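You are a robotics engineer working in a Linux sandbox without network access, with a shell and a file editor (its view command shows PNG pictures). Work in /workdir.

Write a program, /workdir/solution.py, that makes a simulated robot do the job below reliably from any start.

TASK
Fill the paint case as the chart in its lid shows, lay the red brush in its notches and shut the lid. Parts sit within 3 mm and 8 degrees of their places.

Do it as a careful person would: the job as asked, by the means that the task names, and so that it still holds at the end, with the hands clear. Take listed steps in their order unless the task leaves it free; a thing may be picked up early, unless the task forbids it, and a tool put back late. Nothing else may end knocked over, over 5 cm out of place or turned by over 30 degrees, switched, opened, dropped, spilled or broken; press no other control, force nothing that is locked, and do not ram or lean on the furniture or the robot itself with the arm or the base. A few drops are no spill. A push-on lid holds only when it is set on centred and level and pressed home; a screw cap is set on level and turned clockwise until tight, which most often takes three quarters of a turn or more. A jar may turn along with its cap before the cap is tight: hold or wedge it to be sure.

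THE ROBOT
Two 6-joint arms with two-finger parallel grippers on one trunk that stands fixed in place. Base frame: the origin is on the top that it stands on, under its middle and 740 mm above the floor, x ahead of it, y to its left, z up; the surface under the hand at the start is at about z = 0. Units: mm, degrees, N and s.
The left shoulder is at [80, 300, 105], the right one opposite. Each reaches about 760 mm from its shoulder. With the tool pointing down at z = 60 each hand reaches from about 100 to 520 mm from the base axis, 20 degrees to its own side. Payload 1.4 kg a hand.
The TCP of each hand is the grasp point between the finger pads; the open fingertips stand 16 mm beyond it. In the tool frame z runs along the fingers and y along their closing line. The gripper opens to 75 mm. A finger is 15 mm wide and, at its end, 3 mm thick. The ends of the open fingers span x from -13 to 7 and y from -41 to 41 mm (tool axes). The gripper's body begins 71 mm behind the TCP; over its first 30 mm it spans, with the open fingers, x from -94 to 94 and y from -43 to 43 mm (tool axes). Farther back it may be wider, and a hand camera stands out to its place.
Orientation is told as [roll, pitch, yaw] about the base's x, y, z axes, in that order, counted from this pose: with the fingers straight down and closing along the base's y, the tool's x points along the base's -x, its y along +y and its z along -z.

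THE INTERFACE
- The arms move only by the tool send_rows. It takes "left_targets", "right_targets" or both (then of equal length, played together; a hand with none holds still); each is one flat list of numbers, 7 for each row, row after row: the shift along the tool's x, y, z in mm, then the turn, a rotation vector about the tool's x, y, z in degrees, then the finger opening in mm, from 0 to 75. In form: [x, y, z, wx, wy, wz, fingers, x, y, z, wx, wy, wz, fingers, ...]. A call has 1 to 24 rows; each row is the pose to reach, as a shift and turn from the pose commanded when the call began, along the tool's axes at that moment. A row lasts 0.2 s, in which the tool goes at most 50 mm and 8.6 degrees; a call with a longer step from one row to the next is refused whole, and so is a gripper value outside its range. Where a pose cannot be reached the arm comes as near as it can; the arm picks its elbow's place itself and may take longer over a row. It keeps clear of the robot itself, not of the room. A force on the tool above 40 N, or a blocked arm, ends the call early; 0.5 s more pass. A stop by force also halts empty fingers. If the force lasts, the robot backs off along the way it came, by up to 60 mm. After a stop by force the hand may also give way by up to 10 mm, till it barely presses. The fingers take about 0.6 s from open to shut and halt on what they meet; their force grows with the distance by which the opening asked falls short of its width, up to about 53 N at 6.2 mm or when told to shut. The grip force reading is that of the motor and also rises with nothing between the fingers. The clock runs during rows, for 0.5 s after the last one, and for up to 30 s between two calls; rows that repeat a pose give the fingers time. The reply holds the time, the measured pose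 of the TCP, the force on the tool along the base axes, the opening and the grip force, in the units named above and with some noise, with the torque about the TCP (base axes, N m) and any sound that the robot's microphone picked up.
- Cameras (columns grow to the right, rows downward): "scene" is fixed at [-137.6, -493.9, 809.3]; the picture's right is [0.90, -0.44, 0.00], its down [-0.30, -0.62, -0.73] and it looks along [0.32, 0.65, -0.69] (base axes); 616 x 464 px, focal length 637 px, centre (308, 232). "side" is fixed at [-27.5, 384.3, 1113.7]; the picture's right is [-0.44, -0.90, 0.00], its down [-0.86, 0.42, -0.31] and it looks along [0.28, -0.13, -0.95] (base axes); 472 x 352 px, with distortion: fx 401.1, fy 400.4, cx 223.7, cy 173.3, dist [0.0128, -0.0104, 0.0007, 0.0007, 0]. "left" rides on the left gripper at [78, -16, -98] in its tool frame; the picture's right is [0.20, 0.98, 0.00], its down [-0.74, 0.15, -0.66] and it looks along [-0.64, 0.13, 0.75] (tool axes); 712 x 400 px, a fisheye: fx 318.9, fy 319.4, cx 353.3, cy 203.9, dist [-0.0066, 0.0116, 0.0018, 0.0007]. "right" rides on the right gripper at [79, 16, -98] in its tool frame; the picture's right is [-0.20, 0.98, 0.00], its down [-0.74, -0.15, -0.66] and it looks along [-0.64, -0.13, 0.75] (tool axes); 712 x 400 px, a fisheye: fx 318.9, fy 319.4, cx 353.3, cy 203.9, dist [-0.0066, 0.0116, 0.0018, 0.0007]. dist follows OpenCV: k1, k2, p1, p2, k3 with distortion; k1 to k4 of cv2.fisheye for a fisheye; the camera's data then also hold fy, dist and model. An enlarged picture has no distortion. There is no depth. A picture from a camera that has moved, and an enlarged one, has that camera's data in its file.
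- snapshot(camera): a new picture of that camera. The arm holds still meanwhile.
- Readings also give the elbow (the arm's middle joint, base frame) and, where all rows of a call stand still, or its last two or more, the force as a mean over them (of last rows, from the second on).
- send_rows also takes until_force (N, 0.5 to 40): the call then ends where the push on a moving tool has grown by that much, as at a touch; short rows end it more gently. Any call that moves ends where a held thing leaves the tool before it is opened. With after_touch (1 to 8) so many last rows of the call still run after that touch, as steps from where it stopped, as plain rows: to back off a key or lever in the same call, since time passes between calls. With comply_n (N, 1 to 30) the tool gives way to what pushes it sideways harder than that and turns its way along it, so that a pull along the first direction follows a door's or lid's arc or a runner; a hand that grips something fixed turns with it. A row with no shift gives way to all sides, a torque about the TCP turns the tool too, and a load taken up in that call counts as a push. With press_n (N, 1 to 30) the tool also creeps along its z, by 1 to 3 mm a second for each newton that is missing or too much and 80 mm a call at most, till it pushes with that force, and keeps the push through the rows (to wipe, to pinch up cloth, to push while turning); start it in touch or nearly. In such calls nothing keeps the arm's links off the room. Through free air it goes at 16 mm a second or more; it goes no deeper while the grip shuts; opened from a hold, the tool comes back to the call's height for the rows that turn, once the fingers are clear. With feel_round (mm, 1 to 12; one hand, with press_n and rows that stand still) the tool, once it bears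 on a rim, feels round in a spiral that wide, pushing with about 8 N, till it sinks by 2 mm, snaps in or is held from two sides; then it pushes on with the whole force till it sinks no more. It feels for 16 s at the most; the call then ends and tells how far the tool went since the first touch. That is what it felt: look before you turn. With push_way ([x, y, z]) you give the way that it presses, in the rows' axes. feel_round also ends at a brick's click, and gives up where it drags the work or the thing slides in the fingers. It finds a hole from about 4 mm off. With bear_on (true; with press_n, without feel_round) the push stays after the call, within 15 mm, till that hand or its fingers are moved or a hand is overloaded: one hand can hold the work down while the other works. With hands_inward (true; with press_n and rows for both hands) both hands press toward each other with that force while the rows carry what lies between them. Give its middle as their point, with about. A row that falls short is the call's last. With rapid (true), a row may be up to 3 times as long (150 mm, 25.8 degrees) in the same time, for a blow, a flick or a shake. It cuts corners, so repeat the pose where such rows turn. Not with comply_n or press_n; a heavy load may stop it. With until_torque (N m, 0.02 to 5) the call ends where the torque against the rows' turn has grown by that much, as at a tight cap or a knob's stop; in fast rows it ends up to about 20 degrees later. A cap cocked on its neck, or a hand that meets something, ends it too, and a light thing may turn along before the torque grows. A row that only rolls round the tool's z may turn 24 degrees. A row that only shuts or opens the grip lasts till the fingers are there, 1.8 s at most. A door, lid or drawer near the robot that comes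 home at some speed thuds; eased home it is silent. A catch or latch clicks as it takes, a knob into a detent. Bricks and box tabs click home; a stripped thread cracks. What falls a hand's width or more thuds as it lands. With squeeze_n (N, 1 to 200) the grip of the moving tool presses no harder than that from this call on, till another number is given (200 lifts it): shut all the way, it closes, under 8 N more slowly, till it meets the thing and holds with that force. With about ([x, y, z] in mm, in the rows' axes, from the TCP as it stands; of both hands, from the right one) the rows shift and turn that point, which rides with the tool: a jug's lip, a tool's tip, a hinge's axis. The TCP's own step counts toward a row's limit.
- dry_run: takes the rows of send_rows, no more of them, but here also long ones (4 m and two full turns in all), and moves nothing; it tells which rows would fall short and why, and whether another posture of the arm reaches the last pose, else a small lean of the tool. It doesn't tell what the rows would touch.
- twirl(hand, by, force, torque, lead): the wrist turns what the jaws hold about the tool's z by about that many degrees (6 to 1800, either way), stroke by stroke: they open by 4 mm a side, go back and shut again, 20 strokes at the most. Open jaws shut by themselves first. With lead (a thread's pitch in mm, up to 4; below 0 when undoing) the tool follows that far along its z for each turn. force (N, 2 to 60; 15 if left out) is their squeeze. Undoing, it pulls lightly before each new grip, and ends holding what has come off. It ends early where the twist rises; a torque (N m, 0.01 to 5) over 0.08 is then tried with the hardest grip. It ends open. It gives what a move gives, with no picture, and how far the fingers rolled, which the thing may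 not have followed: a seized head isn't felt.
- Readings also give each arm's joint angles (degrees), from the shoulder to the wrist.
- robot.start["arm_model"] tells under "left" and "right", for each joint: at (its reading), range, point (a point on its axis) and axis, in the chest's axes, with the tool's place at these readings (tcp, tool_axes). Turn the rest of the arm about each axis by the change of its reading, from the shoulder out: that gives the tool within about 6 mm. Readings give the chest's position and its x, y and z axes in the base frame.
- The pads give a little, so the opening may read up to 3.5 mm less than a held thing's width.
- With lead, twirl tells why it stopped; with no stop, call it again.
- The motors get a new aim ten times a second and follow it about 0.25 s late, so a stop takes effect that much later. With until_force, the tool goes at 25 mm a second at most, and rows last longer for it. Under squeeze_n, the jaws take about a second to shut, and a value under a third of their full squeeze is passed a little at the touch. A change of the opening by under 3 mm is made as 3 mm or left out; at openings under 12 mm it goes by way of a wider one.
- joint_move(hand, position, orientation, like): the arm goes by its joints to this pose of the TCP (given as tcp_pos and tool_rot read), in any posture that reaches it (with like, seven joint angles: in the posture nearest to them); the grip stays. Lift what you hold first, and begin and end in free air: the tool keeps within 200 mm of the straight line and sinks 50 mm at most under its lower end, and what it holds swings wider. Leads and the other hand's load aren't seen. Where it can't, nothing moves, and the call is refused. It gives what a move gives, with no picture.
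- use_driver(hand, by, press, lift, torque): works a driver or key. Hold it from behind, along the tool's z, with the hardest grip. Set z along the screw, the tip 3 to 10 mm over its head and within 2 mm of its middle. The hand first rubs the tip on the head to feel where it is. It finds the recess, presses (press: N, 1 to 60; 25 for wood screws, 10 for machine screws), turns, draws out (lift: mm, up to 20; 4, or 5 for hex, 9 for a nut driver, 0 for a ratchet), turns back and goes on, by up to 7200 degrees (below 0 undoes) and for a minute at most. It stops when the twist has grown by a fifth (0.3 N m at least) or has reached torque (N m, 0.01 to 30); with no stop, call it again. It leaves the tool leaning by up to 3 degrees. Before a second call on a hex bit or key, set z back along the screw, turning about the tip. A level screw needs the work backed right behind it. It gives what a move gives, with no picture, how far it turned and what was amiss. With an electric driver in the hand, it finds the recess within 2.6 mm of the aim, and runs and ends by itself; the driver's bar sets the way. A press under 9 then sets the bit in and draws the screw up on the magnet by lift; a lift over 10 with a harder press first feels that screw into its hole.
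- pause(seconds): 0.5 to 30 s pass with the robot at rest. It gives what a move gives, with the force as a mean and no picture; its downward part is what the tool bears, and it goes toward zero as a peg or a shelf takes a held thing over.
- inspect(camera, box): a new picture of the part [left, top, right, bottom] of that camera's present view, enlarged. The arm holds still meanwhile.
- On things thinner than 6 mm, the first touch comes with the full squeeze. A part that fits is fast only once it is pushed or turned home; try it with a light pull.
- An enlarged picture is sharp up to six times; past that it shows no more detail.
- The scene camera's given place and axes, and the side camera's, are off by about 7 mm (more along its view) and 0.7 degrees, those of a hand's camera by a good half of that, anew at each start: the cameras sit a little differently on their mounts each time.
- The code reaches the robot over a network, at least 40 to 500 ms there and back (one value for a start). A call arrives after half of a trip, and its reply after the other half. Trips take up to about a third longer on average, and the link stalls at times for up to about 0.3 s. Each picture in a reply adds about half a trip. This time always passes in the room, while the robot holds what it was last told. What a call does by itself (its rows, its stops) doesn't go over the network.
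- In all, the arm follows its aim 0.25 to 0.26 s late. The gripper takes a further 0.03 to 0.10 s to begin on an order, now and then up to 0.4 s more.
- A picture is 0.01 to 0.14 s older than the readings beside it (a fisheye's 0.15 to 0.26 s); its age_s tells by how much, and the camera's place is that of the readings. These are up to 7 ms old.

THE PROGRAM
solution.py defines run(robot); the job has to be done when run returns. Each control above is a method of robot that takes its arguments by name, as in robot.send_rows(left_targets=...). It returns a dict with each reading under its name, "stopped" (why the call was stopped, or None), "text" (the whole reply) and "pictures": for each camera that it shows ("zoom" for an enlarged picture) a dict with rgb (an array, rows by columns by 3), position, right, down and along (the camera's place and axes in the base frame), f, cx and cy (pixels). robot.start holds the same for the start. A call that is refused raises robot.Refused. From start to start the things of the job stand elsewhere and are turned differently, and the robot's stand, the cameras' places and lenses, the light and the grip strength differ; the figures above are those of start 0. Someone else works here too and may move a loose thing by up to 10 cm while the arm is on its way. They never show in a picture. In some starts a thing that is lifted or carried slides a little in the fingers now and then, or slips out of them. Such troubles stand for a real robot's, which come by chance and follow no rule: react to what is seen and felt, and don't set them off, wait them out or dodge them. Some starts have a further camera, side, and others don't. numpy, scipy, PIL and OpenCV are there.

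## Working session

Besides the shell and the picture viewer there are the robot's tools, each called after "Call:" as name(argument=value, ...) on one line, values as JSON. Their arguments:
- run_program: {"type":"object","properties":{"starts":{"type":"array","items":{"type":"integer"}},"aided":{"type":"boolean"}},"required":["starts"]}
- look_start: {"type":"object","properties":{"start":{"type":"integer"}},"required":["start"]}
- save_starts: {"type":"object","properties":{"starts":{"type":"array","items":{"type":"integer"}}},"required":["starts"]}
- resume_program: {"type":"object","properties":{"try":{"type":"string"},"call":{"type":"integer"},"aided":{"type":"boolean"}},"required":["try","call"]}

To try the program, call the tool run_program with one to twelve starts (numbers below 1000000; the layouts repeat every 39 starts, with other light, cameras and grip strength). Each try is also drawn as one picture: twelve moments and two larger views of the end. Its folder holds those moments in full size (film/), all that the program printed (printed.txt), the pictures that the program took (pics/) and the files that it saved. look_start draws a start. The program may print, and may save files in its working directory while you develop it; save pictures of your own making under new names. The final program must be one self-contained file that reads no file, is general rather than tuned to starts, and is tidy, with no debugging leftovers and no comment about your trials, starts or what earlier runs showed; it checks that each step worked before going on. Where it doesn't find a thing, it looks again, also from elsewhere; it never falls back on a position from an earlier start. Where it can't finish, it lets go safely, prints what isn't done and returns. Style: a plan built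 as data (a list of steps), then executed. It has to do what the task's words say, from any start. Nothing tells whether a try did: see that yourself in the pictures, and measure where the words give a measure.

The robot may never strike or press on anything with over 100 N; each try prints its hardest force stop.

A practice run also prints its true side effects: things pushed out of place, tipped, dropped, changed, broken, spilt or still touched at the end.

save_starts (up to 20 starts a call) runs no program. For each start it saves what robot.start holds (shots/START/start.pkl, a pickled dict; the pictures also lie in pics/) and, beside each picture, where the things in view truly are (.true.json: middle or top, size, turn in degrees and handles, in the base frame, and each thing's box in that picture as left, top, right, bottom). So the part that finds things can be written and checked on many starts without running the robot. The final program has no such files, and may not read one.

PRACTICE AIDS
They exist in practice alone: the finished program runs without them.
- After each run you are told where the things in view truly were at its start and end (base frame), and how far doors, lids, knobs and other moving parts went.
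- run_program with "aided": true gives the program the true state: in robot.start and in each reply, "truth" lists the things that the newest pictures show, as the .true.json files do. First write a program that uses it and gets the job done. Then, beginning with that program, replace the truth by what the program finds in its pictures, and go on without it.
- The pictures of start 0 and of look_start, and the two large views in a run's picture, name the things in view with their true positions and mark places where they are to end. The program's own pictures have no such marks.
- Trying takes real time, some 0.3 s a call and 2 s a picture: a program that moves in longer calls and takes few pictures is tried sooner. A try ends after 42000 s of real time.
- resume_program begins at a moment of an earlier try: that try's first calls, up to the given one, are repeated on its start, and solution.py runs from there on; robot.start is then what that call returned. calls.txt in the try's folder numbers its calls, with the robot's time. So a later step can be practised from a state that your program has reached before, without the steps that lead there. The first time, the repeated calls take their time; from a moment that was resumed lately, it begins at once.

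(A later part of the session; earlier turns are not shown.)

Call:
run_program(starts=[134,100,103,117,118,119,120,121,123,125,126,127], aided=true)

```text
start 134: the program ran to its end; ended at 1365 s after 783 calls; force stops 0; side effects: none; picture: runs/034_start134/film.png
truly, at the start (base frame, mm): paint case middle [521.0, -66.0, 9.0], turned -179.0 degrees; paint pan middle [306.0, -413.0, 8.0], turned 115.0 degrees; paint pan middle [165.0, -267.0, 8.0], turned -139.0 degrees; paint pan middle [136.0, -12.0, 8.0], turned 12.0 degrees; paint pan middle [159.0, -433.0, 8.0], turned -1.0 degrees; paint pan middle [346.0, 163.0, 8.0], turned -51.0 degrees; paint pan middle [149.0, 75.0, 8.0], turned -55.0 degrees; paint pan middle [325.0, 278.0, 8.0], turned 50.0 degrees; paint pan middle [245.0, 95.0, 8.0], turned -19.0 degrees; paint pan middle [485.0, -286.0, 8.0], turned -68.0 degrees; paint pan middle [314.0, -50.0, 8.0], turned 6.0 degrees; paint pan middle [448.0, 118.0, 8.0], turned 142.0 degrees; paint pan middle [279.0, 189.0, 8.0], turned -172.0 degrees; watercolour brush middle [386.0, -255.0, 18.0], turned -66.0 degrees; brush rest middle [386.0, -255.0, 10.0], turned -66.0 degrees; paint case lid middle [523.0, -190.0, 84.0], turned to 112.0 degrees (shut 0.0, open 112.0)
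truly, at the end (base frame, mm): paint case middle [521.0, -67.0, 9.0], turned -179.0 degrees; paint pan middle [609.0, -106.0, 14.0], turned -179.0 degrees; paint pan middle [574.0, -106.0, 14.0], turned 1.0 degrees; paint pan middle [539.0, -107.0, 14.0], turned -179.0 degrees; paint pan middle [504.0, -108.0, 14.0], turned 1.0 degrees; paint pan middle [469.0, -108.0, 14.0], turned 1.0 degrees; paint pan middle [434.0, -108.0, 14.0], turned -179.0 degrees; paint pan middle [608.0, -50.0, 14.0], turned 1.0 degrees; paint pan middle [573.0, -51.0, 14.0], turned 1.0 degrees; paint pan middle [538.0, -51.0, 14.0], turned 1.0 degrees; paint pan middle [504.0, -51.0, 14.0], turned 1.0 degrees; paint pan middle [468.0, -52.0, 14.0], turned -179.0 degrees; paint pan middle [434.0, -52.0, 14.0], turned 1.0 degrees; watercolour brush middle [518.0, -8.0, 15.0], turned -178.0 degrees; brush rest middle [386.0, -255.0, 10.0], turned -66.0 degrees; leaflet middle [613.0, 335.0, 133.0], turned -90.0 degrees
truly, parts that move: paint case lid turns from 0 (shut) to 112 (open) degrees: 112 at the start, -0 to 112 on the way, -0 at the end
fill well 1 of the back row: the pan was not where it had been
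fill well 2 of the back row: the pan was not where it had been
fill well 3 of the back row: the pan was not where it had been
fill well 1 of the front row: the pan was not where it had been
fill well 6 of the front row: the case was not where it had been
fill well 6 of the front row: the pan did not go into its well
fill well 6 of the front row: the pan was not where it had been
lay the brush in its notches: the brush does not lie right in its notches
lay the brush in its notches: the brush does not lie right in its notches
lay the brush in its notches: the brush was not where it had been
lay the brush in its notches: the brush was not where it had been
lay the brush in its notches: the brush was not where it had been
lay the brush in its notches: the pan was not where it had been
lay the brush in its notches: the brush does not lie right in its notches
The case is filled, the brush laid in and the lid shut.
calls 784 pics 291 clock 1364.6 real 2192 robot 1430

start 100: the program ran to its end; ended at 1009 s after 590 calls; force stops 0; side effects: none; picture: runs/034_start100/film.png
truly, at the start (base frame, mm): paint case middle [502.0, -42.0, 9.0], turned 167.0 degrees; paint pan middle [300.0, -336.0, 8.0], turned 168.0 degrees; paint pan middle [239.0, -135.0, 8.0], turned -141.0 degrees; paint pan middle [199.0, -39.0, 8.0], turned 73.0 degrees; paint pan middle [231.0, -344.0, 8.0], turned -73.0 degrees; paint pan middle [395.0, 237.0, 8.0], turned -46.0 degrees; paint pan middle [160.0, 17.0, 8.0], turned 168.0 degrees; paint pan middle [54.0, 75.0, 8.0], turned 58.0 degrees; paint pan middle [269.0, 91.0, 8.0], turned 124.0 degrees; paint pan middle [324.0, -229.0, 8.0], turned 133.0 degrees; paint pan middle [217.0, -263.0, 8.0], turned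 71.0 degrees; paint pan middle [103.0, 163.0, 8.0], turned -103.0 degrees; paint pan middle [274.0, 35.0, 8.0], turned 128.0 degrees; watercolour brush middle [421.0, -245.0, 18.0], turned -123.0 degrees; brush rest middle [421.0, -245.0, 10.0], turned -123.0 degrees; paint case lid middle [474.0, -162.0, 84.0], turned to 112.0 degrees (shut 0.0, open 112.0)
truly, at the end (base frame, mm): paint case middle [502.0, -42.0, 9.0], turned 167.0 degrees; paint pan middle [578.0, -102.0, 14.0], turned 167.0 degrees; paint pan middle [544.0, -94.0, 14.0], turned 167.0 degrees; paint pan middle [510.0, -86.0, 14.0], turned -13.0 degrees; paint pan middle [476.0, -78.0, 14.0], turned -13.0 degrees; paint pan middle [442.0, -69.0, 14.0], turned -12.0 degrees; paint pan middle [408.0, -62.0, 14.0], turned 167.0 degrees; paint pan middle [591.0, -47.0, 14.0], turned 167.0 degrees; paint pan middle [557.0, -39.0, 14.0], turned -13.0 degrees; paint pan middle [523.0, -31.0, 14.0], turned -13.0 degrees; paint pan middle [489.0, -23.0, 14.0], turned -13.0 degrees; paint pan middle [455.0, -14.0, 14.0], turned -13.0 degrees; paint pan middle [421.0, -6.0, 14.0], turned 167.0 degrees; watercolour brush middle [515.0, 15.0, 15.0], turned 167.0 degrees; brush rest middle [423.0, -246.0, 10.0], turned -123.0 degrees; leaflet middle [607.0, 313.0, 133.0], turned -90.0 degrees
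truly, parts that move: paint case lid turns from 0 (shut) to 112 (open) degrees: 112 at the start, -0 to 112 on the way, -0 at the end
fill well 1 of the back row: the pan was not where it had been
The case is filled, the brush laid in and the lid shut.
calls 591 pics 223 clock 1009.2 real 1801 robot 1097

start 103: the program ran to its end; ended at 113 s after 47 calls; force stops 0; side effects: none; picture: runs/034_start103/film.png
truly, at the start (base frame, mm): paint case middle [395.0, 144.0, 9.0], turned 178.0 degrees; paint pan middle [399.0, 271.0, 8.0], turned -121.0 degrees; paint pan middle [132.0, 142.0, 8.0], turned 86.0 degrees; paint pan middle [143.0, 440.0, 8.0], turned 146.0 degrees; paint pan middle [599.0, 37.0, 8.0], turned -121.0 degrees; paint pan middle [234.0, 427.0, 8.0], turned 42.0 degrees; paint pan middle [432.0, 332.0, 8.0], turned -15.0 degrees; paint pan middle [436.0, 561.0, 8.0], turned 83.0 degrees; paint pan middle [362.0, -20.0, 8.0], turned 177.0 degrees; paint pan middle [94.0, -91.0, 8.0], turned -9.0 degrees; paint pan middle [228.0, -198.0, 8.0], turned 61.0 degrees; paint pan middle [228.0, 371.0, 8.0], turned -64.0 degrees; paint pan middle [343.0, 444.0, 8.0], turned -81.0 degrees; watercolour brush middle [427.0, -95.0, 18.0], turned -98.0 degrees; brush rest middle [427.0, -95.0, 10.0], turned -98.0 degrees; paint case lid middle [390.0, 21.0, 84.0], turned to 112.0 degrees (shut 0.0, open 112.0)
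truly, at the end (base frame, mm): paint case middle [395.0, 145.0, 9.0], turned 178.0 degrees; paint pan middle [399.0, 271.0, 8.0], turned -121.0 degrees; paint pan middle [132.0, 142.0, 8.0], turned 86.0 degrees; paint pan middle [143.0, 440.0, 8.0], turned 146.0 degrees; paint pan middle [599.0, 37.0, 8.0], turned -121.0 degrees; paint pan middle [234.0, 427.0, 8.0], turned 42.0 degrees; paint pan middle [432.0, 332.0, 8.0], turned -15.0 degrees; paint pan middle [436.0, 561.0, 8.0], turned 83.0 degrees; paint pan middle [362.0, -20.0, 8.0], turned 177.0 degrees; paint pan middle [94.0, -91.0, 8.0], turned -9.0 degrees; paint pan middle [228.0, -198.0, 8.0], turned 61.0 degrees; paint pan middle [228.0, 371.0, 8.0], turned -64.0 degrees; paint pan middle [343.0, 444.0, 8.0], turned -81.0 degrees; watercolour brush middle [427.0, -95.0, 18.0], turned -98.0 degrees; brush rest middle [427.0, -95.0, 10.0], turned -98.0 degrees; paint case lid middle [395.0, 147.0, 25.0], turned to -0.0 degrees (shut 0.0, open 112.0)
truly, parts that move: paint case lid turns from 0 (shut) to 112 (open) degrees: 112 at the start, -0 to 112 on the way, -0 at the end
Not done: read the chart; fill well 1 of the back row; fill well 2 of the back row; fill well 3 of the back row; fill well 4 of the back row; fill well 5 of the back row; fill well 6 of the back row; fill well 1 of the front row; fill well 2 of the front row; fill well 3 of the front row; fill well 4 of the front row; fill well 5 of the front row; fill well 6 of the front row; lay the brush in its notches; shut the lid
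calls 48 pics 30 clock 112.6 real 387 robot 80

start 117: the program ran to its end; ended at 934 s after 475 calls; force stops 0; side effects: none; picture: runs/034_start117/film.png
truly, at the start (base frame, mm): paint case middle [355.0, 184.0, 9.0], turned -176.0 degrees; paint pan middle [292.0, -125.0, 8.0], turned 15.0 degrees; paint pan middle [248.0, 35.0, 8.0], turned 87.0 degrees; paint pan middle [218.0, 352.0, 8.0], turned 11.0 degrees; paint pan middle [152.0, 100.0, 8.0], turned -29.0 degrees; paint pan middle [297.0, 405.0, 8.0], turned -96.0 degrees; paint pan middle [297.0, 313.0, 8.0], turned -7.0 degrees; paint pan middle [266.0, 557.0, 8.0], turned 51.0 degrees; paint pan middle [413.0, -33.0, 8.0], turned -74.0 degrees; paint pan middle [230.0, -91.0, 8.0], turned 142.0 degrees; paint pan middle [408.0, -165.0, 8.0], turned -97.0 degrees; paint pan middle [257.0, 463.0, 8.0], turned -90.0 degrees; paint pan middle [203.0, 581.0, 8.0], turned -109.0 degrees; watercolour brush middle [319.0, 0.0, 18.0], turned -114.0 degrees; paint case lid middle [364.0, 61.0, 84.0], turned to 112.0 degrees (shut 0.0, open 112.0); leaflet middle [561.0, 501.0, 133.0], turned -91.0 degrees
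truly, at the end (base frame, mm): paint case middle [355.0, 184.0, 9.0], turned -176.0 degrees; paint pan middle [445.0, 151.0, 14.0], turned 4.0 degrees; paint pan middle [410.0, 149.0, 14.0], turned -176.0 degrees; paint pan middle [375.0, 146.0, 14.0], turned 4.0 degrees; paint pan middle [340.0, 143.0, 14.0], turned 4.0 degrees; paint pan middle [305.0, 141.0, 14.0], turned -176.0 degrees; paint pan middle [270.0, 138.0, 14.0], turned 5.0 degrees; paint pan middle [441.0, 207.0, 14.0], turned 4.0 degrees; paint pan middle [406.0, 204.0, 14.0], turned -176.0 degrees; paint pan middle [371.0, 202.0, 14.0], turned -176.0 degrees; paint pan middle [336.0, 199.0, 14.0], turned -176.0 degrees; paint pan middle [301.0, 197.0, 14.0], turned -176.0 degrees; paint pan middle [266.0, 194.0, 14.0], turned -176.0 degrees; watercolour brush middle [351.0, 243.0, 15.0], turned -176.0 degrees; paint case lid middle [355.0, 187.0, 25.0], turned to -0.0 degrees (shut 0.0, open 112.0); brush rest middle [323.0, -2.0, 10.0], turned -116.0 degrees
truly, parts that move: paint case lid turns from 0 (shut) to 112 (open) degrees: 112 at the start, -0 to 112 on the way, -0 at the end
The case is filled, the brush laid in and the lid shut.
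calls 476 pics 186 clock 933.6 real 1660 robot 969

start 118: the program ran to its end; ended at 1123 s after 593 calls; force stops 0; side effects: none; picture: runs/034_start118/film.png
truly, at the start (base frame, mm): paint case middle [400.0, -42.0, 9.0], turned -178.0 degrees; paint pan middle [182.0, -235.0, 8.0], turned 7.0 degrees; paint pan middle [293.0, -192.0, 8.0], turned -52.0 degrees; paint pan middle [199.0, 85.0, 8.0], turned -19.0 degrees; paint pan middle [527.0, -381.0, 8.0], turned 87.0 degrees; paint pan middle [292.0, 364.0, 8.0], turned -22.0 degrees; paint pan middle [370.0, 220.0, 8.0], turned 38.0 degrees; paint pan middle [187.0, 182.0, 8.0], turned -179.0 degrees; paint pan middle [497.0, -289.0, 8.0], turned 39.0 degrees; paint pan middle [507.0, -207.0, 8.0], turned -28.0 degrees; paint pan middle [316.0, -282.0, 8.0], turned -24.0 degrees; paint pan middle [287.0, 154.0, 8.0], turned 31.0 degrees; paint pan middle [337.0, 286.0, 8.0], turned -172.0 degrees; watercolour brush middle [422.0, -267.0, 18.0], turned -103.0 degrees; brush rest middle [422.0, -267.0, 10.0], turned -103.0 degrees; paint case lid middle [404.0, -165.0, 84.0], turned to 112.0 degrees (shut 0.0, open 112.0)
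truly, at the end (base frame, mm): paint case middle [399.0, -41.0, 9.0], turned -178.0 degrees; paint pan middle [487.0, -79.0, 14.0], turned -178.0 degrees; paint pan middle [452.0, -80.0, 14.0], turned 2.0 degrees; paint pan middle [418.0, -81.0, 14.0], turned 2.0 degrees; paint pan middle [383.0, -82.0, 14.0], turned 2.0 degrees; paint pan middle [347.0, -83.0, 14.0], turned 2.0 degrees; paint pan middle [313.0, -83.0, 14.0], turned 1.0 degrees; paint pan middle [486.0, -22.0, 14.0], turned -178.0 degrees; paint pan middle [452.0, -24.0, 14.0], turned 2.0 degrees; paint pan middle [417.0, -25.0, 14.0], turned 2.0 degrees; paint pan middle [381.0, -26.0, 14.0], turned 2.0 degrees; paint pan middle [346.0, -26.0, 14.0], turned 2.0 degrees; paint pan middle [311.0, -27.0, 14.0], turned -178.0 degrees; watercolour brush middle [398.0, 18.0, 15.0], turned -179.0 degrees; brush rest middle [424.0, -267.0, 10.0], turned -103.0 degrees; leaflet middle [580.0, 279.0, 133.0], turned -90.0 degrees
truly, parts that move: paint case lid turns from 0 (shut) to 112 (open) degrees: 112 at the start, -0 to 112 on the way, -0 at the end
fetch out pans from behind the lid: the pan was not where it had been
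fill well 5 of the back row: the pan does not sit in its well
lay the brush in its notches: the brush does not lie right in its notches
The case is filled, the brush laid in and the lid shut.
calls 594 pics 214 clock 1122.8 real 1887 robot 1142

start 119: the program ran to its end; ended at 1037 s after 502 calls; force stops 0; side effects: none; picture: runs/034_start119/film.png
truly, at the start (base frame, mm): paint case middle [242.0, 110.0, 9.0], turned -126.0 degrees; paint pan middle [-110.0, -28.0, 8.0], turned -140.0 degrees; paint pan middle [166.0, -50.0, 8.0], turned 24.0 degrees; paint pan middle [501.0, 393.0, 8.0], turned 77.0 degrees; paint pan middle [15.0, -98.0, 8.0], turned 43.0 degrees; paint pan middle [478.0, 454.0, 8.0], turned -42.0 degrees; paint pan middle [439.0, 100.0, 8.0], turned 79.0 degrees; paint pan middle [295.0, 330.0, 8.0], turned 22.0 degrees; paint pan middle [106.0, -24.0, 8.0], turned -20.0 degrees; paint pan middle [21.0, 89.0, 8.0], turned -78.0 degrees; paint pan middle [232.0, -270.0, 8.0], turned 102.0 degrees; paint pan middle [532.0, 340.0, 8.0], turned 176.0 degrees; paint pan middle [354.0, 431.0, 8.0], turned 83.0 degrees; watercolour brush middle [194.0, -160.0, 18.0], turned -132.0 degrees; brush rest middle [194.0, -160.0, 10.0], turned -132.0 degrees; paint case lid middle [342.0, 38.0, 84.0], turned to 112.0 degrees (shut 0.0, open 112.0)
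truly, at the end (base frame, mm): paint case middle [242.0, 110.0, 9.0], turned -126.0 degrees; paint pan middle [326.0, 157.0, 14.0], turned -126.0 degrees; paint pan middle [305.0, 129.0, 14.0], turned -125.0 degrees; paint pan middle [285.0, 101.0, 14.0], turned 54.0 degrees; paint pan middle [264.0, 72.0, 14.0], turned 55.0 degrees; paint pan middle [244.0, 44.0, 14.0], turned -126.0 degrees; paint pan middle [223.0, 15.0, 14.0], turned -125.0 degrees; paint pan middle [280.0, 190.0, 14.0], turned 54.0 degrees; paint pan middle [259.0, 162.0, 14.0], turned -125.0 degrees; paint pan middle [239.0, 134.0, 16.0], turned -126.0 degrees; paint pan middle [219.0, 105.0, 14.0], turned -125.0 degrees; paint pan middle [198.0, 77.0, 14.0], turned -126.0 degrees; paint pan middle [178.0, 48.0, 14.0], turned 54.0 degrees; watercolour brush middle [195.0, 146.0, 15.0], turned -125.0 degrees; brush rest middle [194.0, -160.0, 10.0], turned -132.0 degrees; paint case lid middle [240.0, 111.0, 27.0], turned to 1.5 degrees (shut 0.0, open 112.0)
truly, parts that move: paint case lid turns from 0 (shut) to 112 (open) degrees: 112 at the start, 1.5 to 112 on the way, 1.5 at the end
fill well 4 of the back row: the pan does not sit in its well
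fill well 6 of the back row: the pan was not where it had been
lay the brush in its notches: the brush does not lie right in its notches
The case is filled, the brush laid in and the lid shut.
calls 503 pics 189 clock 1036.8 real 1775 robot 1020

start 120: the program ran to its end; ended at 1244 s after 644 calls; force stops 0; side effects: none; picture: runs/034_start120/film.png
truly, at the start (base frame, mm): paint case middle [343.0, 74.0, 9.0], turned -91.0 degrees; paint pan middle [524.0, 55.0, 8.0], turned -150.0 degrees; paint pan middle [207.0, 175.0, 8.0], turned -108.0 degrees; paint pan middle [310.0, 330.0, 8.0], turned -165.0 degrees; paint pan middle [106.0, -95.0, 8.0], turned 93.0 degrees; paint pan middle [281.0, 271.0, 8.0], turned -130.0 degrees; paint pan middle [500.0, -62.0, 8.0], turned -108.0 degrees; paint pan middle [153.0, 258.0, 8.0], turned 52.0 degrees; paint pan middle [186.0, -248.0, 8.0], turned 154.0 degrees; paint pan middle [315.0, -329.0, 8.0], turned 156.0 degrees; paint pan middle [584.0, -86.0, 8.0], turned 177.0 degrees; paint pan middle [225.0, 430.0, 8.0], turned -103.0 degrees; paint pan middle [398.0, 256.0, 8.0], turned -145.0 degrees; watercolour brush middle [411.0, -145.0, 18.0], turned -95.0 degrees; brush rest middle [411.0, -145.0, 10.0], turned -95.0 degrees; leaflet middle [591.0, 381.0, 133.0], turned -83.0 degrees
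truly, at the end (base frame, mm): paint case middle [348.0, 75.0, 9.0], turned -94.0 degrees; paint pan middle [394.0, 160.0, 14.0], turned -94.0 degrees; paint pan middle [392.0, 125.0, 14.0], turned -93.0 degrees; paint pan middle [389.0, 90.0, 14.0], turned 86.0 degrees; paint pan middle [387.0, 55.0, 14.0], turned 86.0 degrees; paint pan middle [385.0, 20.0, 14.0], turned 86.0 degrees; paint pan middle [383.0, -15.0, 14.0], turned -94.0 degrees; paint pan middle [338.0, 163.0, 14.0], turned -94.0 degrees; paint pan middle [335.0, 129.0, 14.0], turned -94.0 degrees; paint pan middle [333.0, 93.0, 14.0], turned -94.0 degrees; paint pan middle [331.0, 58.0, 14.0], turned -93.0 degrees; paint pan middle [329.0, 24.0, 14.0], turned -94.0 degrees; paint pan middle [326.0, -12.0, 14.0], turned 87.0 degrees; watercolour brush middle [290.0, 79.0, 15.0], turned -94.0 degrees; leaflet middle [591.0, 381.0, 133.0], turned -83.0 degrees; brush rest middle [413.0, -145.0, 10.0], turned -95.0 degrees
truly, parts that move: paint case lid turns from 0 (shut) to 112 (open) degrees: 112 at the start, -0 to 112 on the way, -0 at the end
fill well 1 of the back row: the pan did not go into its well
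The case is filled, the brush laid in and the lid shut.
calls 645 pics 230 clock 1243.8 real 2012 robot 1250

start 121: the program ran to its end; ended at 111 s after 45 calls; force stops 0; side effects: none; picture: runs/034_start121/film.png
truly, at the start (base frame, mm): paint case middle [368.0, -38.0, 9.0], turned -93.0 degrees; paint pan middle [239.0, -126.0, 8.0], turned -10.0 degrees; paint pan middle [219.0, -422.0, 8.0], turned 90.0 degrees; paint pan middle [160.0, 223.0, 8.0], turned -34.0 degrees; paint pan middle [499.0, -173.0, 8.0], turned -45.0 degrees; paint pan middle [229.0, 399.0, 8.0], turned -129.0 degrees; paint pan middle [555.0, -51.0, 8.0], turned -87.0 degrees; paint pan middle [346.0, 179.0, 8.0], turned 4.0 degrees; paint pan middle [182.0, -231.0, 8.0], turned -45.0 degrees; paint pan middle [626.0, -145.0, 8.0], turned 118.0 degrees; paint pan middle [371.0, -199.0, 8.0], turned -168.0 degrees; paint pan middle [291.0, 193.0, 8.0], turned 57.0 degrees; paint pan middle [188.0, -44.0, 8.0], turned 143.0 degrees; watercolour brush middle [389.0, -310.0, 18.0], turned -115.0 degrees; brush rest middle [389.0, -310.0, 10.0], turned -115.0 degrees; leaflet middle [566.0, 333.0, 133.0], turned -85.0 degrees
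truly, at the end (base frame, mm): paint case middle [368.0, -38.0, 9.0], turned -93.0 degrees; paint pan middle [239.0, -126.0, 8.0], turned -10.0 degrees; paint pan middle [219.0, -422.0, 8.0], turned 90.0 degrees; paint pan middle [160.0, 223.0, 8.0], turned -34.0 degrees; paint pan middle [499.0, -173.0, 8.0], turned -45.0 degrees; paint pan middle [229.0, 399.0, 8.0], turned -129.0 degrees; paint pan middle [555.0, -51.0, 8.0], turned -87.0 degrees; paint pan middle [346.0, 179.0, 8.0], turned 4.0 degrees; paint pan middle [182.0, -231.0, 8.0], turned -45.0 degrees; paint pan middle [626.0, -145.0, 8.0], turned 118.0 degrees; paint pan middle [371.0, -199.0, 8.0], turned -168.0 degrees; paint pan middle [291.0, 193.0, 8.0], turned 57.0 degrees; paint pan middle [188.0, -44.0, 8.0], turned 143.0 degrees; watercolour brush middle [389.0, -310.0, 18.0], turned -115.0 degrees; brush rest middle [389.0, -310.0, 10.0], turned -115.0 degrees; leaflet middle [566.0, 333.0, 133.0], turned -85.0 degrees
truly, parts that move: paint case lid turns from 0 (shut) to 112 (open) degrees: 112 at the start, 112 to 112 on the way, 112 at the end
Not done: read the chart; fill well 1 of the back row; fill well 2 of the back row; fill well 3 of the back row; fill well 4 of the back row; fill well 5 of the back row; fill well 6 of the back row; fill well 1 of the front row; fill well 2 of the front row; fill well 3 of the front row; fill well 4 of the front row; fill well 5 of the front row; fill well 6 of the front row; lay the brush in its notches; shut the lid
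calls 46 pics 30 clock 110.9 real 377 robot 77

start 123: the program ran to its end; ended at 141 s after 51 calls; force stops 0; side effects: none; picture: runs/034_start123/film.png
truly, at the start (base frame, mm): paint case middle [340.0, 14.0, 9.0], turned -93.0 degrees; paint pan middle [188.0, -160.0, 8.0], turned 174.0 degrees; paint pan middle [180.0, -280.0, 8.0], turned 32.0 degrees; paint pan middle [316.0, 381.0, 8.0], turned -136.0 degrees; paint pan middle [478.0, -220.0, 8.0], turned -1.0 degrees; paint pan middle [246.0, 270.0, 8.0], turned 34.0 degrees; paint pan middle [164.0, 49.0, 8.0], turned -73.0 degrees; paint pan middle [385.0, 355.0, 8.0], turned 11.0 degrees; paint pan middle [255.0, -441.0, 8.0], turned 90.0 degrees; paint pan middle [480.0, -379.0, 8.0], turned -138.0 degrees; paint pan middle [278.0, -235.0, 8.0], turned 24.0 degrees; paint pan middle [421.0, 206.0, 8.0], turned 77.0 degrees; paint pan middle [303.0, 231.0, 8.0], turned -7.0 degrees; watercolour brush middle [374.0, -275.0, 18.0], turned -125.0 degrees; brush rest middle [374.0, -275.0, 10.0], turned -125.0 degrees; leaflet middle [588.0, 235.0, 133.0], turned -85.0 degrees
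truly, at the end (base frame, mm): paint case middle [340.0, 14.0, 9.0], turned -93.0 degrees; paint pan middle [188.0, -160.0, 8.0], turned 174.0 degrees; paint pan middle [180.0, -280.0, 8.0], turned 32.0 degrees; paint pan middle [316.0, 381.0, 8.0], turned -136.0 degrees; paint pan middle [478.0, -220.0, 8.0], turned -1.0 degrees; paint pan middle [246.0, 270.0, 8.0], turned 34.0 degrees; paint pan middle [164.0, 49.0, 8.0], turned -73.0 degrees; paint pan middle [385.0, 355.0, 8.0], turned 11.0 degrees; paint pan middle [255.0, -441.0, 8.0], turned 90.0 degrees; paint pan middle [480.0, -379.0, 8.0], turned -138.0 degrees; paint pan middle [278.0, -235.0, 8.0], turned 24.0 degrees; paint pan middle [421.0, 206.0, 8.0], turned 77.0 degrees; paint pan middle [303.0, 231.0, 8.0], turned -7.0 degrees; watercolour brush middle [374.0, -275.0, 18.0], turned -125.0 degrees; brush rest middle [374.0, -275.0, 10.0], turned -125.0 degrees; leaflet middle [588.0, 235.0, 133.0], turned -85.0 degrees
truly, parts that move: paint case lid turns from 0 (shut) to 112 (open) degrees: 112 at the start, 112 to 112 on the way, 112 at the end
Not done: read the chart; fill well 1 of the back row; fill well 2 of the back row; fill well 3 of the back row; fill well 4 of the back row; fill well 5 of the back row; fill well 6 of the back row; fill well 1 of the front row; fill well 2 of the front row; fill well 3 of the front row; fill well 4 of the front row; fill well 5 of the front row; fill well 6 of the front row; lay the brush in its notches; shut the lid
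calls 52 pics 32 clock 140.9 real 439 robot 97

start 125: the program ran to its end; ended at 976 s after 481 calls; force stops 0; side effects: none; picture: runs/034_start125/film.png
truly, at the start (base frame, mm): paint case middle [345.0, -107.0, 9.0], turned -98.0 degrees; paint pan middle [546.0, -432.0, 8.0], turned 166.0 degrees; paint pan middle [197.0, -167.0, 8.0], turned -37.0 degrees; paint pan middle [436.0, 62.0, 8.0], turned 35.0 degrees; paint pan middle [575.0, -233.0, 8.0], turned -6.0 degrees; paint pan middle [365.0, 123.0, 8.0], turned 111.0 degrees; paint pan middle [108.0, 40.0, 8.0], turned -42.0 degrees; paint pan middle [86.0, 112.0, 8.0], turned -23.0 degrees; paint pan middle [211.0, -303.0, 8.0], turned 98.0 degrees; paint pan middle [435.0, -278.0, 8.0], turned -157.0 degrees; paint pan middle [308.0, -416.0, 8.0], turned -137.0 degrees; paint pan middle [283.0, 72.0, 8.0], turned -119.0 degrees; paint pan middle [210.0, 58.0, 8.0], turned 169.0 degrees; watercolour brush middle [411.0, -393.0, 18.0], turned -73.0 degrees; brush rest middle [411.0, -393.0, 10.0], turned -73.0 degrees; paint case lid middle [467.0, -125.0, 84.0], turned to 112.0 degrees (shut 0.0, open 112.0)
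truly, at the end (base frame, mm): paint case middle [345.0, -108.0, 9.0], turned -98.0 degrees; paint pan middle [397.0, -27.0, 14.0], turned -98.0 degrees; paint pan middle [392.0, -62.0, 14.0], turned 82.0 degrees; paint pan middle [387.0, -96.0, 14.0], turned 82.0 degrees; paint pan middle [382.0, -131.0, 14.0], turned -99.0 degrees; paint pan middle [377.0, -165.0, 14.0], turned 82.0 degrees; paint pan middle [372.0, -200.0, 14.0], turned -98.0 degrees; paint pan middle [342.0, -19.0, 14.0], turned -98.0 degrees; paint pan middle [336.0, -54.0, 14.0], turned -98.0 degrees; paint pan middle [331.0, -88.0, 14.0], turned -98.0 degrees; paint pan middle [326.0, -123.0, 14.0], turned -98.0 degrees; paint pan middle [322.0, -157.0, 14.0], turned -98.0 degrees; paint pan middle [317.0, -192.0, 14.0], turned -98.0 degrees; watercolour brush middle [287.0, -100.0, 15.0], turned -98.0 degrees; brush rest middle [411.0, -393.0, 10.0], turned -73.0 degrees; paint case lid middle [343.0, -107.0, 25.0], turned to -0.0 degrees (shut 0.0, open 112.0)
truly, parts that move: paint case lid turns from 0 (shut) to 112 (open) degrees: 112 at the start, -0 to 112 on the way, -0 at the end
The case is filled, the brush laid in and the lid shut.
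calls 482 pics 190 clock 975.8 real 1647 robot 1037

start 126: the program ran to its end; ended at 1158 s after 560 calls; force stops 0; side effects: none; picture: runs/034_start126/film.png
truly, at the start (base frame, mm): paint case middle [362.0, -108.0, 9.0], turned -91.0 degrees; paint pan middle [562.0, -318.0, 8.0], turned 177.0 degrees; paint pan middle [340.0, -507.0, 8.0], turned 101.0 degrees; paint pan middle [90.0, 6.0, 8.0], turned 73.0 degrees; paint pan middle [198.0, -285.0, 8.0], turned -55.0 degrees; paint pan middle [188.0, -66.0, 8.0], turned 48.0 degrees; paint pan middle [191.0, 174.0, 8.0], turned -151.0 degrees; paint pan middle [332.0, 240.0, 8.0], turned 48.0 degrees; paint pan middle [192.0, -467.0, 8.0], turned -38.0 degrees; paint pan middle [186.0, -134.0, 8.0], turned 177.0 degrees; paint pan middle [517.0, -125.0, 8.0], turned -26.0 degrees; paint pan middle [270.0, 84.0, 8.0], turned 36.0 degrees; paint pan middle [420.0, 71.0, 8.0], turned -168.0 degrees; watercolour brush middle [389.0, -341.0, 18.0], turned -83.0 degrees; brush rest middle [389.0, -341.0, 10.0], turned -83.0 degrees; paint case lid middle [485.0, -111.0, 84.0], turned to 112.0 degrees (shut 0.0, open 112.0)
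truly, at the end (base frame, mm): paint case middle [362.0, -108.0, 9.0], turned -91.0 degrees; paint pan middle [404.0, -22.0, 14.0], turned -91.0 degrees; paint pan middle [403.0, -57.0, 14.0], turned -91.0 degrees; paint pan middle [402.0, -91.0, 14.0], turned 89.0 degrees; paint pan middle [402.0, -127.0, 14.0], turned 89.0 degrees; paint pan middle [400.0, -162.0, 14.0], turned 89.0 degrees; paint pan middle [400.0, -197.0, 14.0], turned 89.0 degrees; paint pan middle [347.0, -21.0, 14.0], turned -91.0 degrees; paint pan middle [347.0, -56.0, 14.0], turned 88.0 degrees; paint pan middle [347.0, -91.0, 14.0], turned -91.0 degrees; paint pan middle [345.0, -125.0, 14.0], turned -91.0 degrees; paint pan middle [345.0, -160.0, 14.0], turned 89.0 degrees; paint pan middle [344.0, -195.0, 14.0], turned 88.0 degrees; watercolour brush middle [303.0, -107.0, 15.0], turned -92.0 degrees; brush rest middle [388.0, -341.0, 10.0], turned -83.0 degrees; paint case lid middle [359.0, -108.0, 25.0], turned to -0.0 degrees (shut 0.0, open 112.0)
truly, parts that move: paint case lid turns from 0 (shut) to 112 (open) degrees: 112 at the start, -0 to 112 on the way, -0 at the end
fill well 1 of the back row: the pan was not where it had been
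fill well 4 of the front row: the pan was not where it had been
fill well 6 of the front row: the case was not where it had been
fill well 6 of the front row: the pan cannot be put in as it is held
The case is filled, the brush laid in and the lid shut.
calls 561 pics 207 clock 1157.5 real 1931 robot 1278

start 127: the program ran to its end; ended at 938 s after 496 calls; force stops 0; side effects: none; picture: runs/034_start127/film.png
truly, at the start (base frame, mm): paint case middle [298.0, 160.0, 9.0], turned -90.0 degrees; paint pan middle [153.0, 115.0, 8.0], turned -27.0 degrees; paint pan middle [105.0, -64.0, 8.0], turned 171.0 degrees; paint pan middle [352.0, 388.0, 8.0], turned 128.0 degrees; paint pan middle [537.0, -22.0, 8.0], turned -75.0 degrees; paint pan middle [290.0, 338.0, 8.0], turned -135.0 degrees; paint pan middle [147.0, 443.0, 8.0], turned -91.0 degrees; paint pan middle [442.0, 391.0, 8.0], turned -176.0 degrees; paint pan middle [540.0, -86.0, 8.0], turned 14.0 degrees; paint pan middle [243.0, -67.0, 8.0], turned -102.0 degrees; paint pan middle [230.0, -228.0, 8.0], turned -153.0 degrees; paint pan middle [441.0, 273.0, 8.0], turned 44.0 degrees; paint pan middle [331.0, 571.0, 8.0], turned -4.0 degrees; watercolour brush middle [379.0, -118.0, 18.0], turned -88.0 degrees; paint case lid middle [421.0, 161.0, 84.0], turned to 112.0 degrees (shut 0.0, open 112.0); brush rest middle [379.0, -118.0, 10.0], turned -88.0 degrees
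truly, at the end (base frame, mm): paint case middle [298.0, 160.0, 9.0], turned -90.0 degrees; paint pan middle [337.0, 248.0, 14.0], turned 90.0 degrees; paint pan middle [337.0, 213.0, 14.0], turned 91.0 degrees; paint pan middle [338.0, 177.0, 14.0], turned 90.0 degrees; paint pan middle [337.0, 143.0, 14.0], turned -90.0 degrees; paint pan middle [337.0, 108.0, 14.0], turned 90.0 degrees; paint pan middle [338.0, 72.0, 14.0], turned 90.0 degrees; paint pan middle [281.0, 248.0, 14.0], turned 90.0 degrees; paint pan middle [281.0, 212.0, 14.0], turned 90.0 degrees; paint pan middle [282.0, 177.0, 14.0], turned -90.0 degrees; paint pan middle [281.0, 142.0, 14.0], turned -90.0 degrees; paint pan middle [282.0, 107.0, 14.0], turned 90.0 degrees; paint pan middle [282.0, 72.0, 14.0], turned -90.0 degrees; watercolour brush middle [239.0, 161.0, 15.0], turned -90.0 degrees; brush rest middle [379.0, -118.0, 10.0], turned -88.0 degrees; paint case lid middle [295.0, 160.0, 25.0], turned to -0.0 degrees (shut 0.0, open 112.0)
truly, parts that move: paint case lid turns from 0 (shut) to 112 (open) degrees: 112 at the start, -0 to 112 on the way, -0 at the end
fetch out pans from behind the lid: the pan was not where it had been
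lay the brush in its notches: the brush was not where it had been
The case is filled, the brush laid in and the lid shut.
calls 497 pics 185 clock 937.9 real 1638 robot 967
```

```bash
cd /workdir; for s in 103 121 123; do echo == $s; grep '^\[' runs/034_start$s/dbg.txt | sed -E 's/ p[0-9]+ t[0-9]+\]/]/' | cut -c1-130 | head -42; done
```

```text
== 103
[0] attempt note what the first pictures show
[0]  pic fixed case ('0.81', (32, 178)) pans 1 as 0 chart 0 brush (13, 0) 
[0]  pic fixed case None pans 1 as 0 chart 0 brush (13, 0) 
[0]  pic left case ('0.76', (13, 178)) pans 4 as 0 chart 0 brush (13, 0) [-0.  -0.6 -0.6 -1.4 -2.9 -0. ]
[0]  pic right case None pans 4 as 0 chart 0 brush (13, 0) [0. 0. 0. 0. 0. 0.]
[0] attempt raise the hands
[2]  scan_fixed
[3]   pic fixed case ('0.82', (32, 178)) pans 5 as 0 chart 0 brush (13, 0) 
[4]   pic fixed case None pans 8 as 0 chart 0 brush (13, 0) 
[5]   pic fixed case None pans 9 as 0 chart 0 brush (13, 0) 
[6]   pic fixed case None pans 9 as 0 chart 0 brush (13, 0) 
[7]   pic fixed case None pans 9 as 0 chart 0 brush (13, 0) 
[8]   pic fixed case None pans 9 as 0 chart 0 brush (13, 0) 
[9]   pic fixed case None pans 10 as 0 chart 0 brush (13, 0) 
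[10]   pic fixed case None pans 10 as 0 chart 0 brush (13, 0) 
[11]   pic fixed case None pans 10 as 0 chart 0 brush (13, 0) 
[12]   pic fixed case None pans 10 as 0 chart 0 brush (13, 0) 
[13]   pic fixed case None pans 10 as 0 chart 0 brush (13, 0) 
[14]   pic fixed case None pans 10 as 0 chart 0 brush (13, 0) 
[15]   pic fixed case None pans 10 as 0 chart 0 brush (13, 0) 
[16]   pic fixed case None pans 10 as 0 chart 0 brush (13, 0) 
[17]   pic fixed case None pans 10 as 0 chart 0 brush (13, 0) 
[17] attempt let both hands sight the case
[17]  view 4 [right]
[19]   pic right case None pans 10 as 0 chart 0 brush (13, 0) [0. 0. 0. 0. 0. 0.]
[19]   = right
[19]  view 4 [right]
[21]   pic right case None pans 10 as 0 chart 0 brush (13, 0) [0. 0. 0. 0. 0. 0.]
[21]   = right
[21] attempt read the chart
[21]  view
[23]   pic right case None pans 10 as 0 chart 0 brush (13, 0) [0. 0. 0. 0. 0. 0.]
[23]   = right
[23]  view
[25]   pic right case None pans 10 as 0 chart 0 brush (13, 0) [0. 0. 0. 0. 0. 0.]
[25]   = right
[25]  view
[27]   pic right case None pans 10 as 0 chart 0 brush (13, 0) [0. 0. 0. 0. 0. 0.]
[27]   = right
[27]  view
[29]   pic right case None pans 11 as 0 chart 0 brush (13, 0) [0. 0. 0. 0. 0. 0.]
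[29]   = right
== 121
[0] attempt note what the first pictures show
[0]  pic fixed case None pans 0 as 0 chart 0 brush - 
[0]  pic fixed case None pans 0 as 0 chart 0 brush - 
[0]  pic left case ('0.62', (33, 180)) pans 0 as 0 chart 0 brush - [-0.  -0.5 -0.4 -1.1  1.7  0. ]
[0]  pic right case ('0.66', (27, 179)) pans 2 as 0 chart 0 brush (0, -1) [-0.5  0.2 -0.  -0.2  0.7  1.2]
[0] attempt raise the hands
[2]  scan_fixed
[3]   pic fixed case ('0.83', (25, -180)) pans 2 as 0 chart 0 brush (0, -1) 
[4]   pic fixed case ('0.83', (22, -180)) pans 2 as 0 chart 0 brush (0, -1) 
[5]   pic fixed case None pans 3 as 0 chart 0 brush (0, -1) 
[6]   pic fixed case None pans 3 as 0 chart 0 brush (0, -1) 
[7]   pic fixed case ('0.74', (22, -180)) pans 5 as 0 chart 0 brush (0, -1) 
[8]   pic fixed case None pans 5 as 0 chart 0 brush (0, -1) 
[9]   pic fixed case ('0.83', (22, -180)) pans 5 as 0 chart 0 brush (0, -1) 
[10]   pic fixed case None pans 5 as 0 chart 0 brush (0, -1) 
[11]   pic fixed case None pans 5 as 0 chart 0 brush (0, -1) 
[12]   pic fixed case None pans 5 as 0 chart 0 brush (0, -1) 
[13]   pic fixed case None pans 5 as 0 chart 0 brush (0, -1) 
[14]   pic fixed case ('0.92', (25, -179)) pans 5 as 0 chart 0 brush (0, -1) 
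[15]   pic fixed case ('0.71', (24, -180)) pans 10 as 0 chart 0 brush (0, -1) 
[16]   pic fixed case None pans 10 as 0 chart 0 brush (0, -1) 
[17]   pic fixed case ('0.74', (26, 180)) pans 10 as 0 chart 0 brush (0, -1) 
[18]   pic fixed case None pans 10 as 0 chart 0 brush (0, -1) 
[19]   pic fixed case None pans 10 as 0 chart 0 brush (0, -1) 
[19] attempt let both hands sight the case 
[19] attempt read the chart
[19]  view
[21]   pic right case ('0.66', (28, 180)) pans 10 as 0 chart 0 brush (0, -1) [-0.9  0.2 -0.3  0.3  0.5  0.8]
[21]   = right
[21]  view
[23]   pic right case ('0.76', (27, 179)) pans 10 as 1 chart 1 brush (0, -1) [-0.7 -0.2  0.3  0.   0.1  1.1]
[23]   = right
[23]  view
[25]   pic left case None pans 10 as 1 chart 1 brush (0, -1) [-1.1 -0.6 -0.3 -0.9  1.7 -0.4]
[25]   = left
[25]  view
[27]   pic right case ('0.77', (28, 179)) pans 10 as 3 chart 3 brush (0, -1) [-0.6 -0.2  0.3 -0.  -0.1  1.1]
[27]   = right
[27] attempt read the chart
[27]  view
[29]   pic right case ('0.74', (29, 179)) pans 10 as 3 chart 3 brush (0, -1) [-0.6 -0.2  0.3  0.  -0.1  1.1]
[29]   = right
== 123
[0] attempt note what the first pictures show
[0]  pic fixed case None pans 1 as 0 chart 0 brush - 
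[0]  pic fixed case None pans 2 as 0 chart 0 brush (12, 0) 
[0]  pic left case None pans 5 as 0 chart 0 brush (12, 0) [0. 0. 0. 0. 0. 0.]
[0]  pic right case None pans 5 as 0 chart 0 brush (1, 1) [0. 0. 0. 0. 0. 0.]
[0] attempt raise the hands
[2]  scan_fixed
[3]   pic fixed case None pans 5 as 0 chart 0 brush (1, 1) 
[4]   pic fixed case ('0.79', (27, 180)) pans 6 as 0 chart 0 brush (1, 1) 
[5]   pic fixed case None pans 7 as 0 chart 0 brush (1, 1) 
[6]   pic fixed case ('0.71', (28, 180)) pans 10 as 0 chart 0 brush (4, 0) 
[7]   pic fixed case ('0.75', (27, 180)) pans 10 as 0 chart 0 brush (4, 0) 
[8]   pic fixed case ('0.72', (27, 179)) pans 11 as 0 chart 0 brush (4, 0) 
[9]   pic fixed case None pans 11 as 0 chart 0 brush (4, 0) 
[10]   pic fixed case None pans 11 as 0 chart 0 brush (4, 0) 
[11]   pic fixed case None pans 11 as 0 chart 0 brush (4, 0) 
[12]   pic fixed case None pans 11 as 0 chart 0 brush (4, 0) 
[13]   pic fixed case ('0.77', (30, 179)) pans 11 as 0 chart 0 brush (4, 0) 
[14]   pic fixed case ('0.75', (30, 180)) pans 11 as 0 chart 0 brush (4, 0) 
[15]   pic fixed case None pans 11 as 0 chart 0 brush (4, 0) 
[16]   pic fixed case ('0.64', (30, 179)) pans 12 as 0 chart 0 brush (4, 0) 
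[17]   pic fixed case ('0.74', (33, 180)) pans 12 as 0 chart 0 brush (4, 0) 
[18]   pic fixed case ('0.66', (30, 179)) pans 12 as 0 chart 0 brush (4, 0) 
[19]   pic fixed case ('0.78', (29, 179)) pans 12 as 0 chart 0 brush (4, 0) 
[19] attempt let both hands sight the case
[19]  view 4 [left]
[21]   pic left case ('0.64', (13, 178)) pans 12 as 0 chart 0 brush (4, 0) [ 0.   0.3  0.4  2.8 -1.9 -0.5]
[21]   = left
[21]  view 4 [right]
[23]   pic right case ('0.65', (21, -179)) pans 12 as 0 chart 0 brush (4, 0) [ 0.5 -0.2 -0.   0.4 -1.4  0.4]
[23]   = right
[23] attempt read the chart
[23]  view
[25]   pic right case ('0.71', (25, -179)) pans 12 as 0 chart 0 brush (4, 0) [ 0.9  0.2 -0.2 -0.1 -1.3  0.8]
[25]   = right
[25]  view
[27]   pic left case ('0.62', (24, -179)) pans 12 as 0 chart 0 brush (4, 0) [ 1.9  0.5  0.3  2.5 -1.9 -1.6]
[27]   = left
[27]  view
[30]   pic right case ('0.83', (26, -179)) pans 12 as 1 chart 2 brush (4, 0) [ 1.1  0.6 -0.5 -0.  -1.2  1.1]
[30]   = right
[30]  view
```

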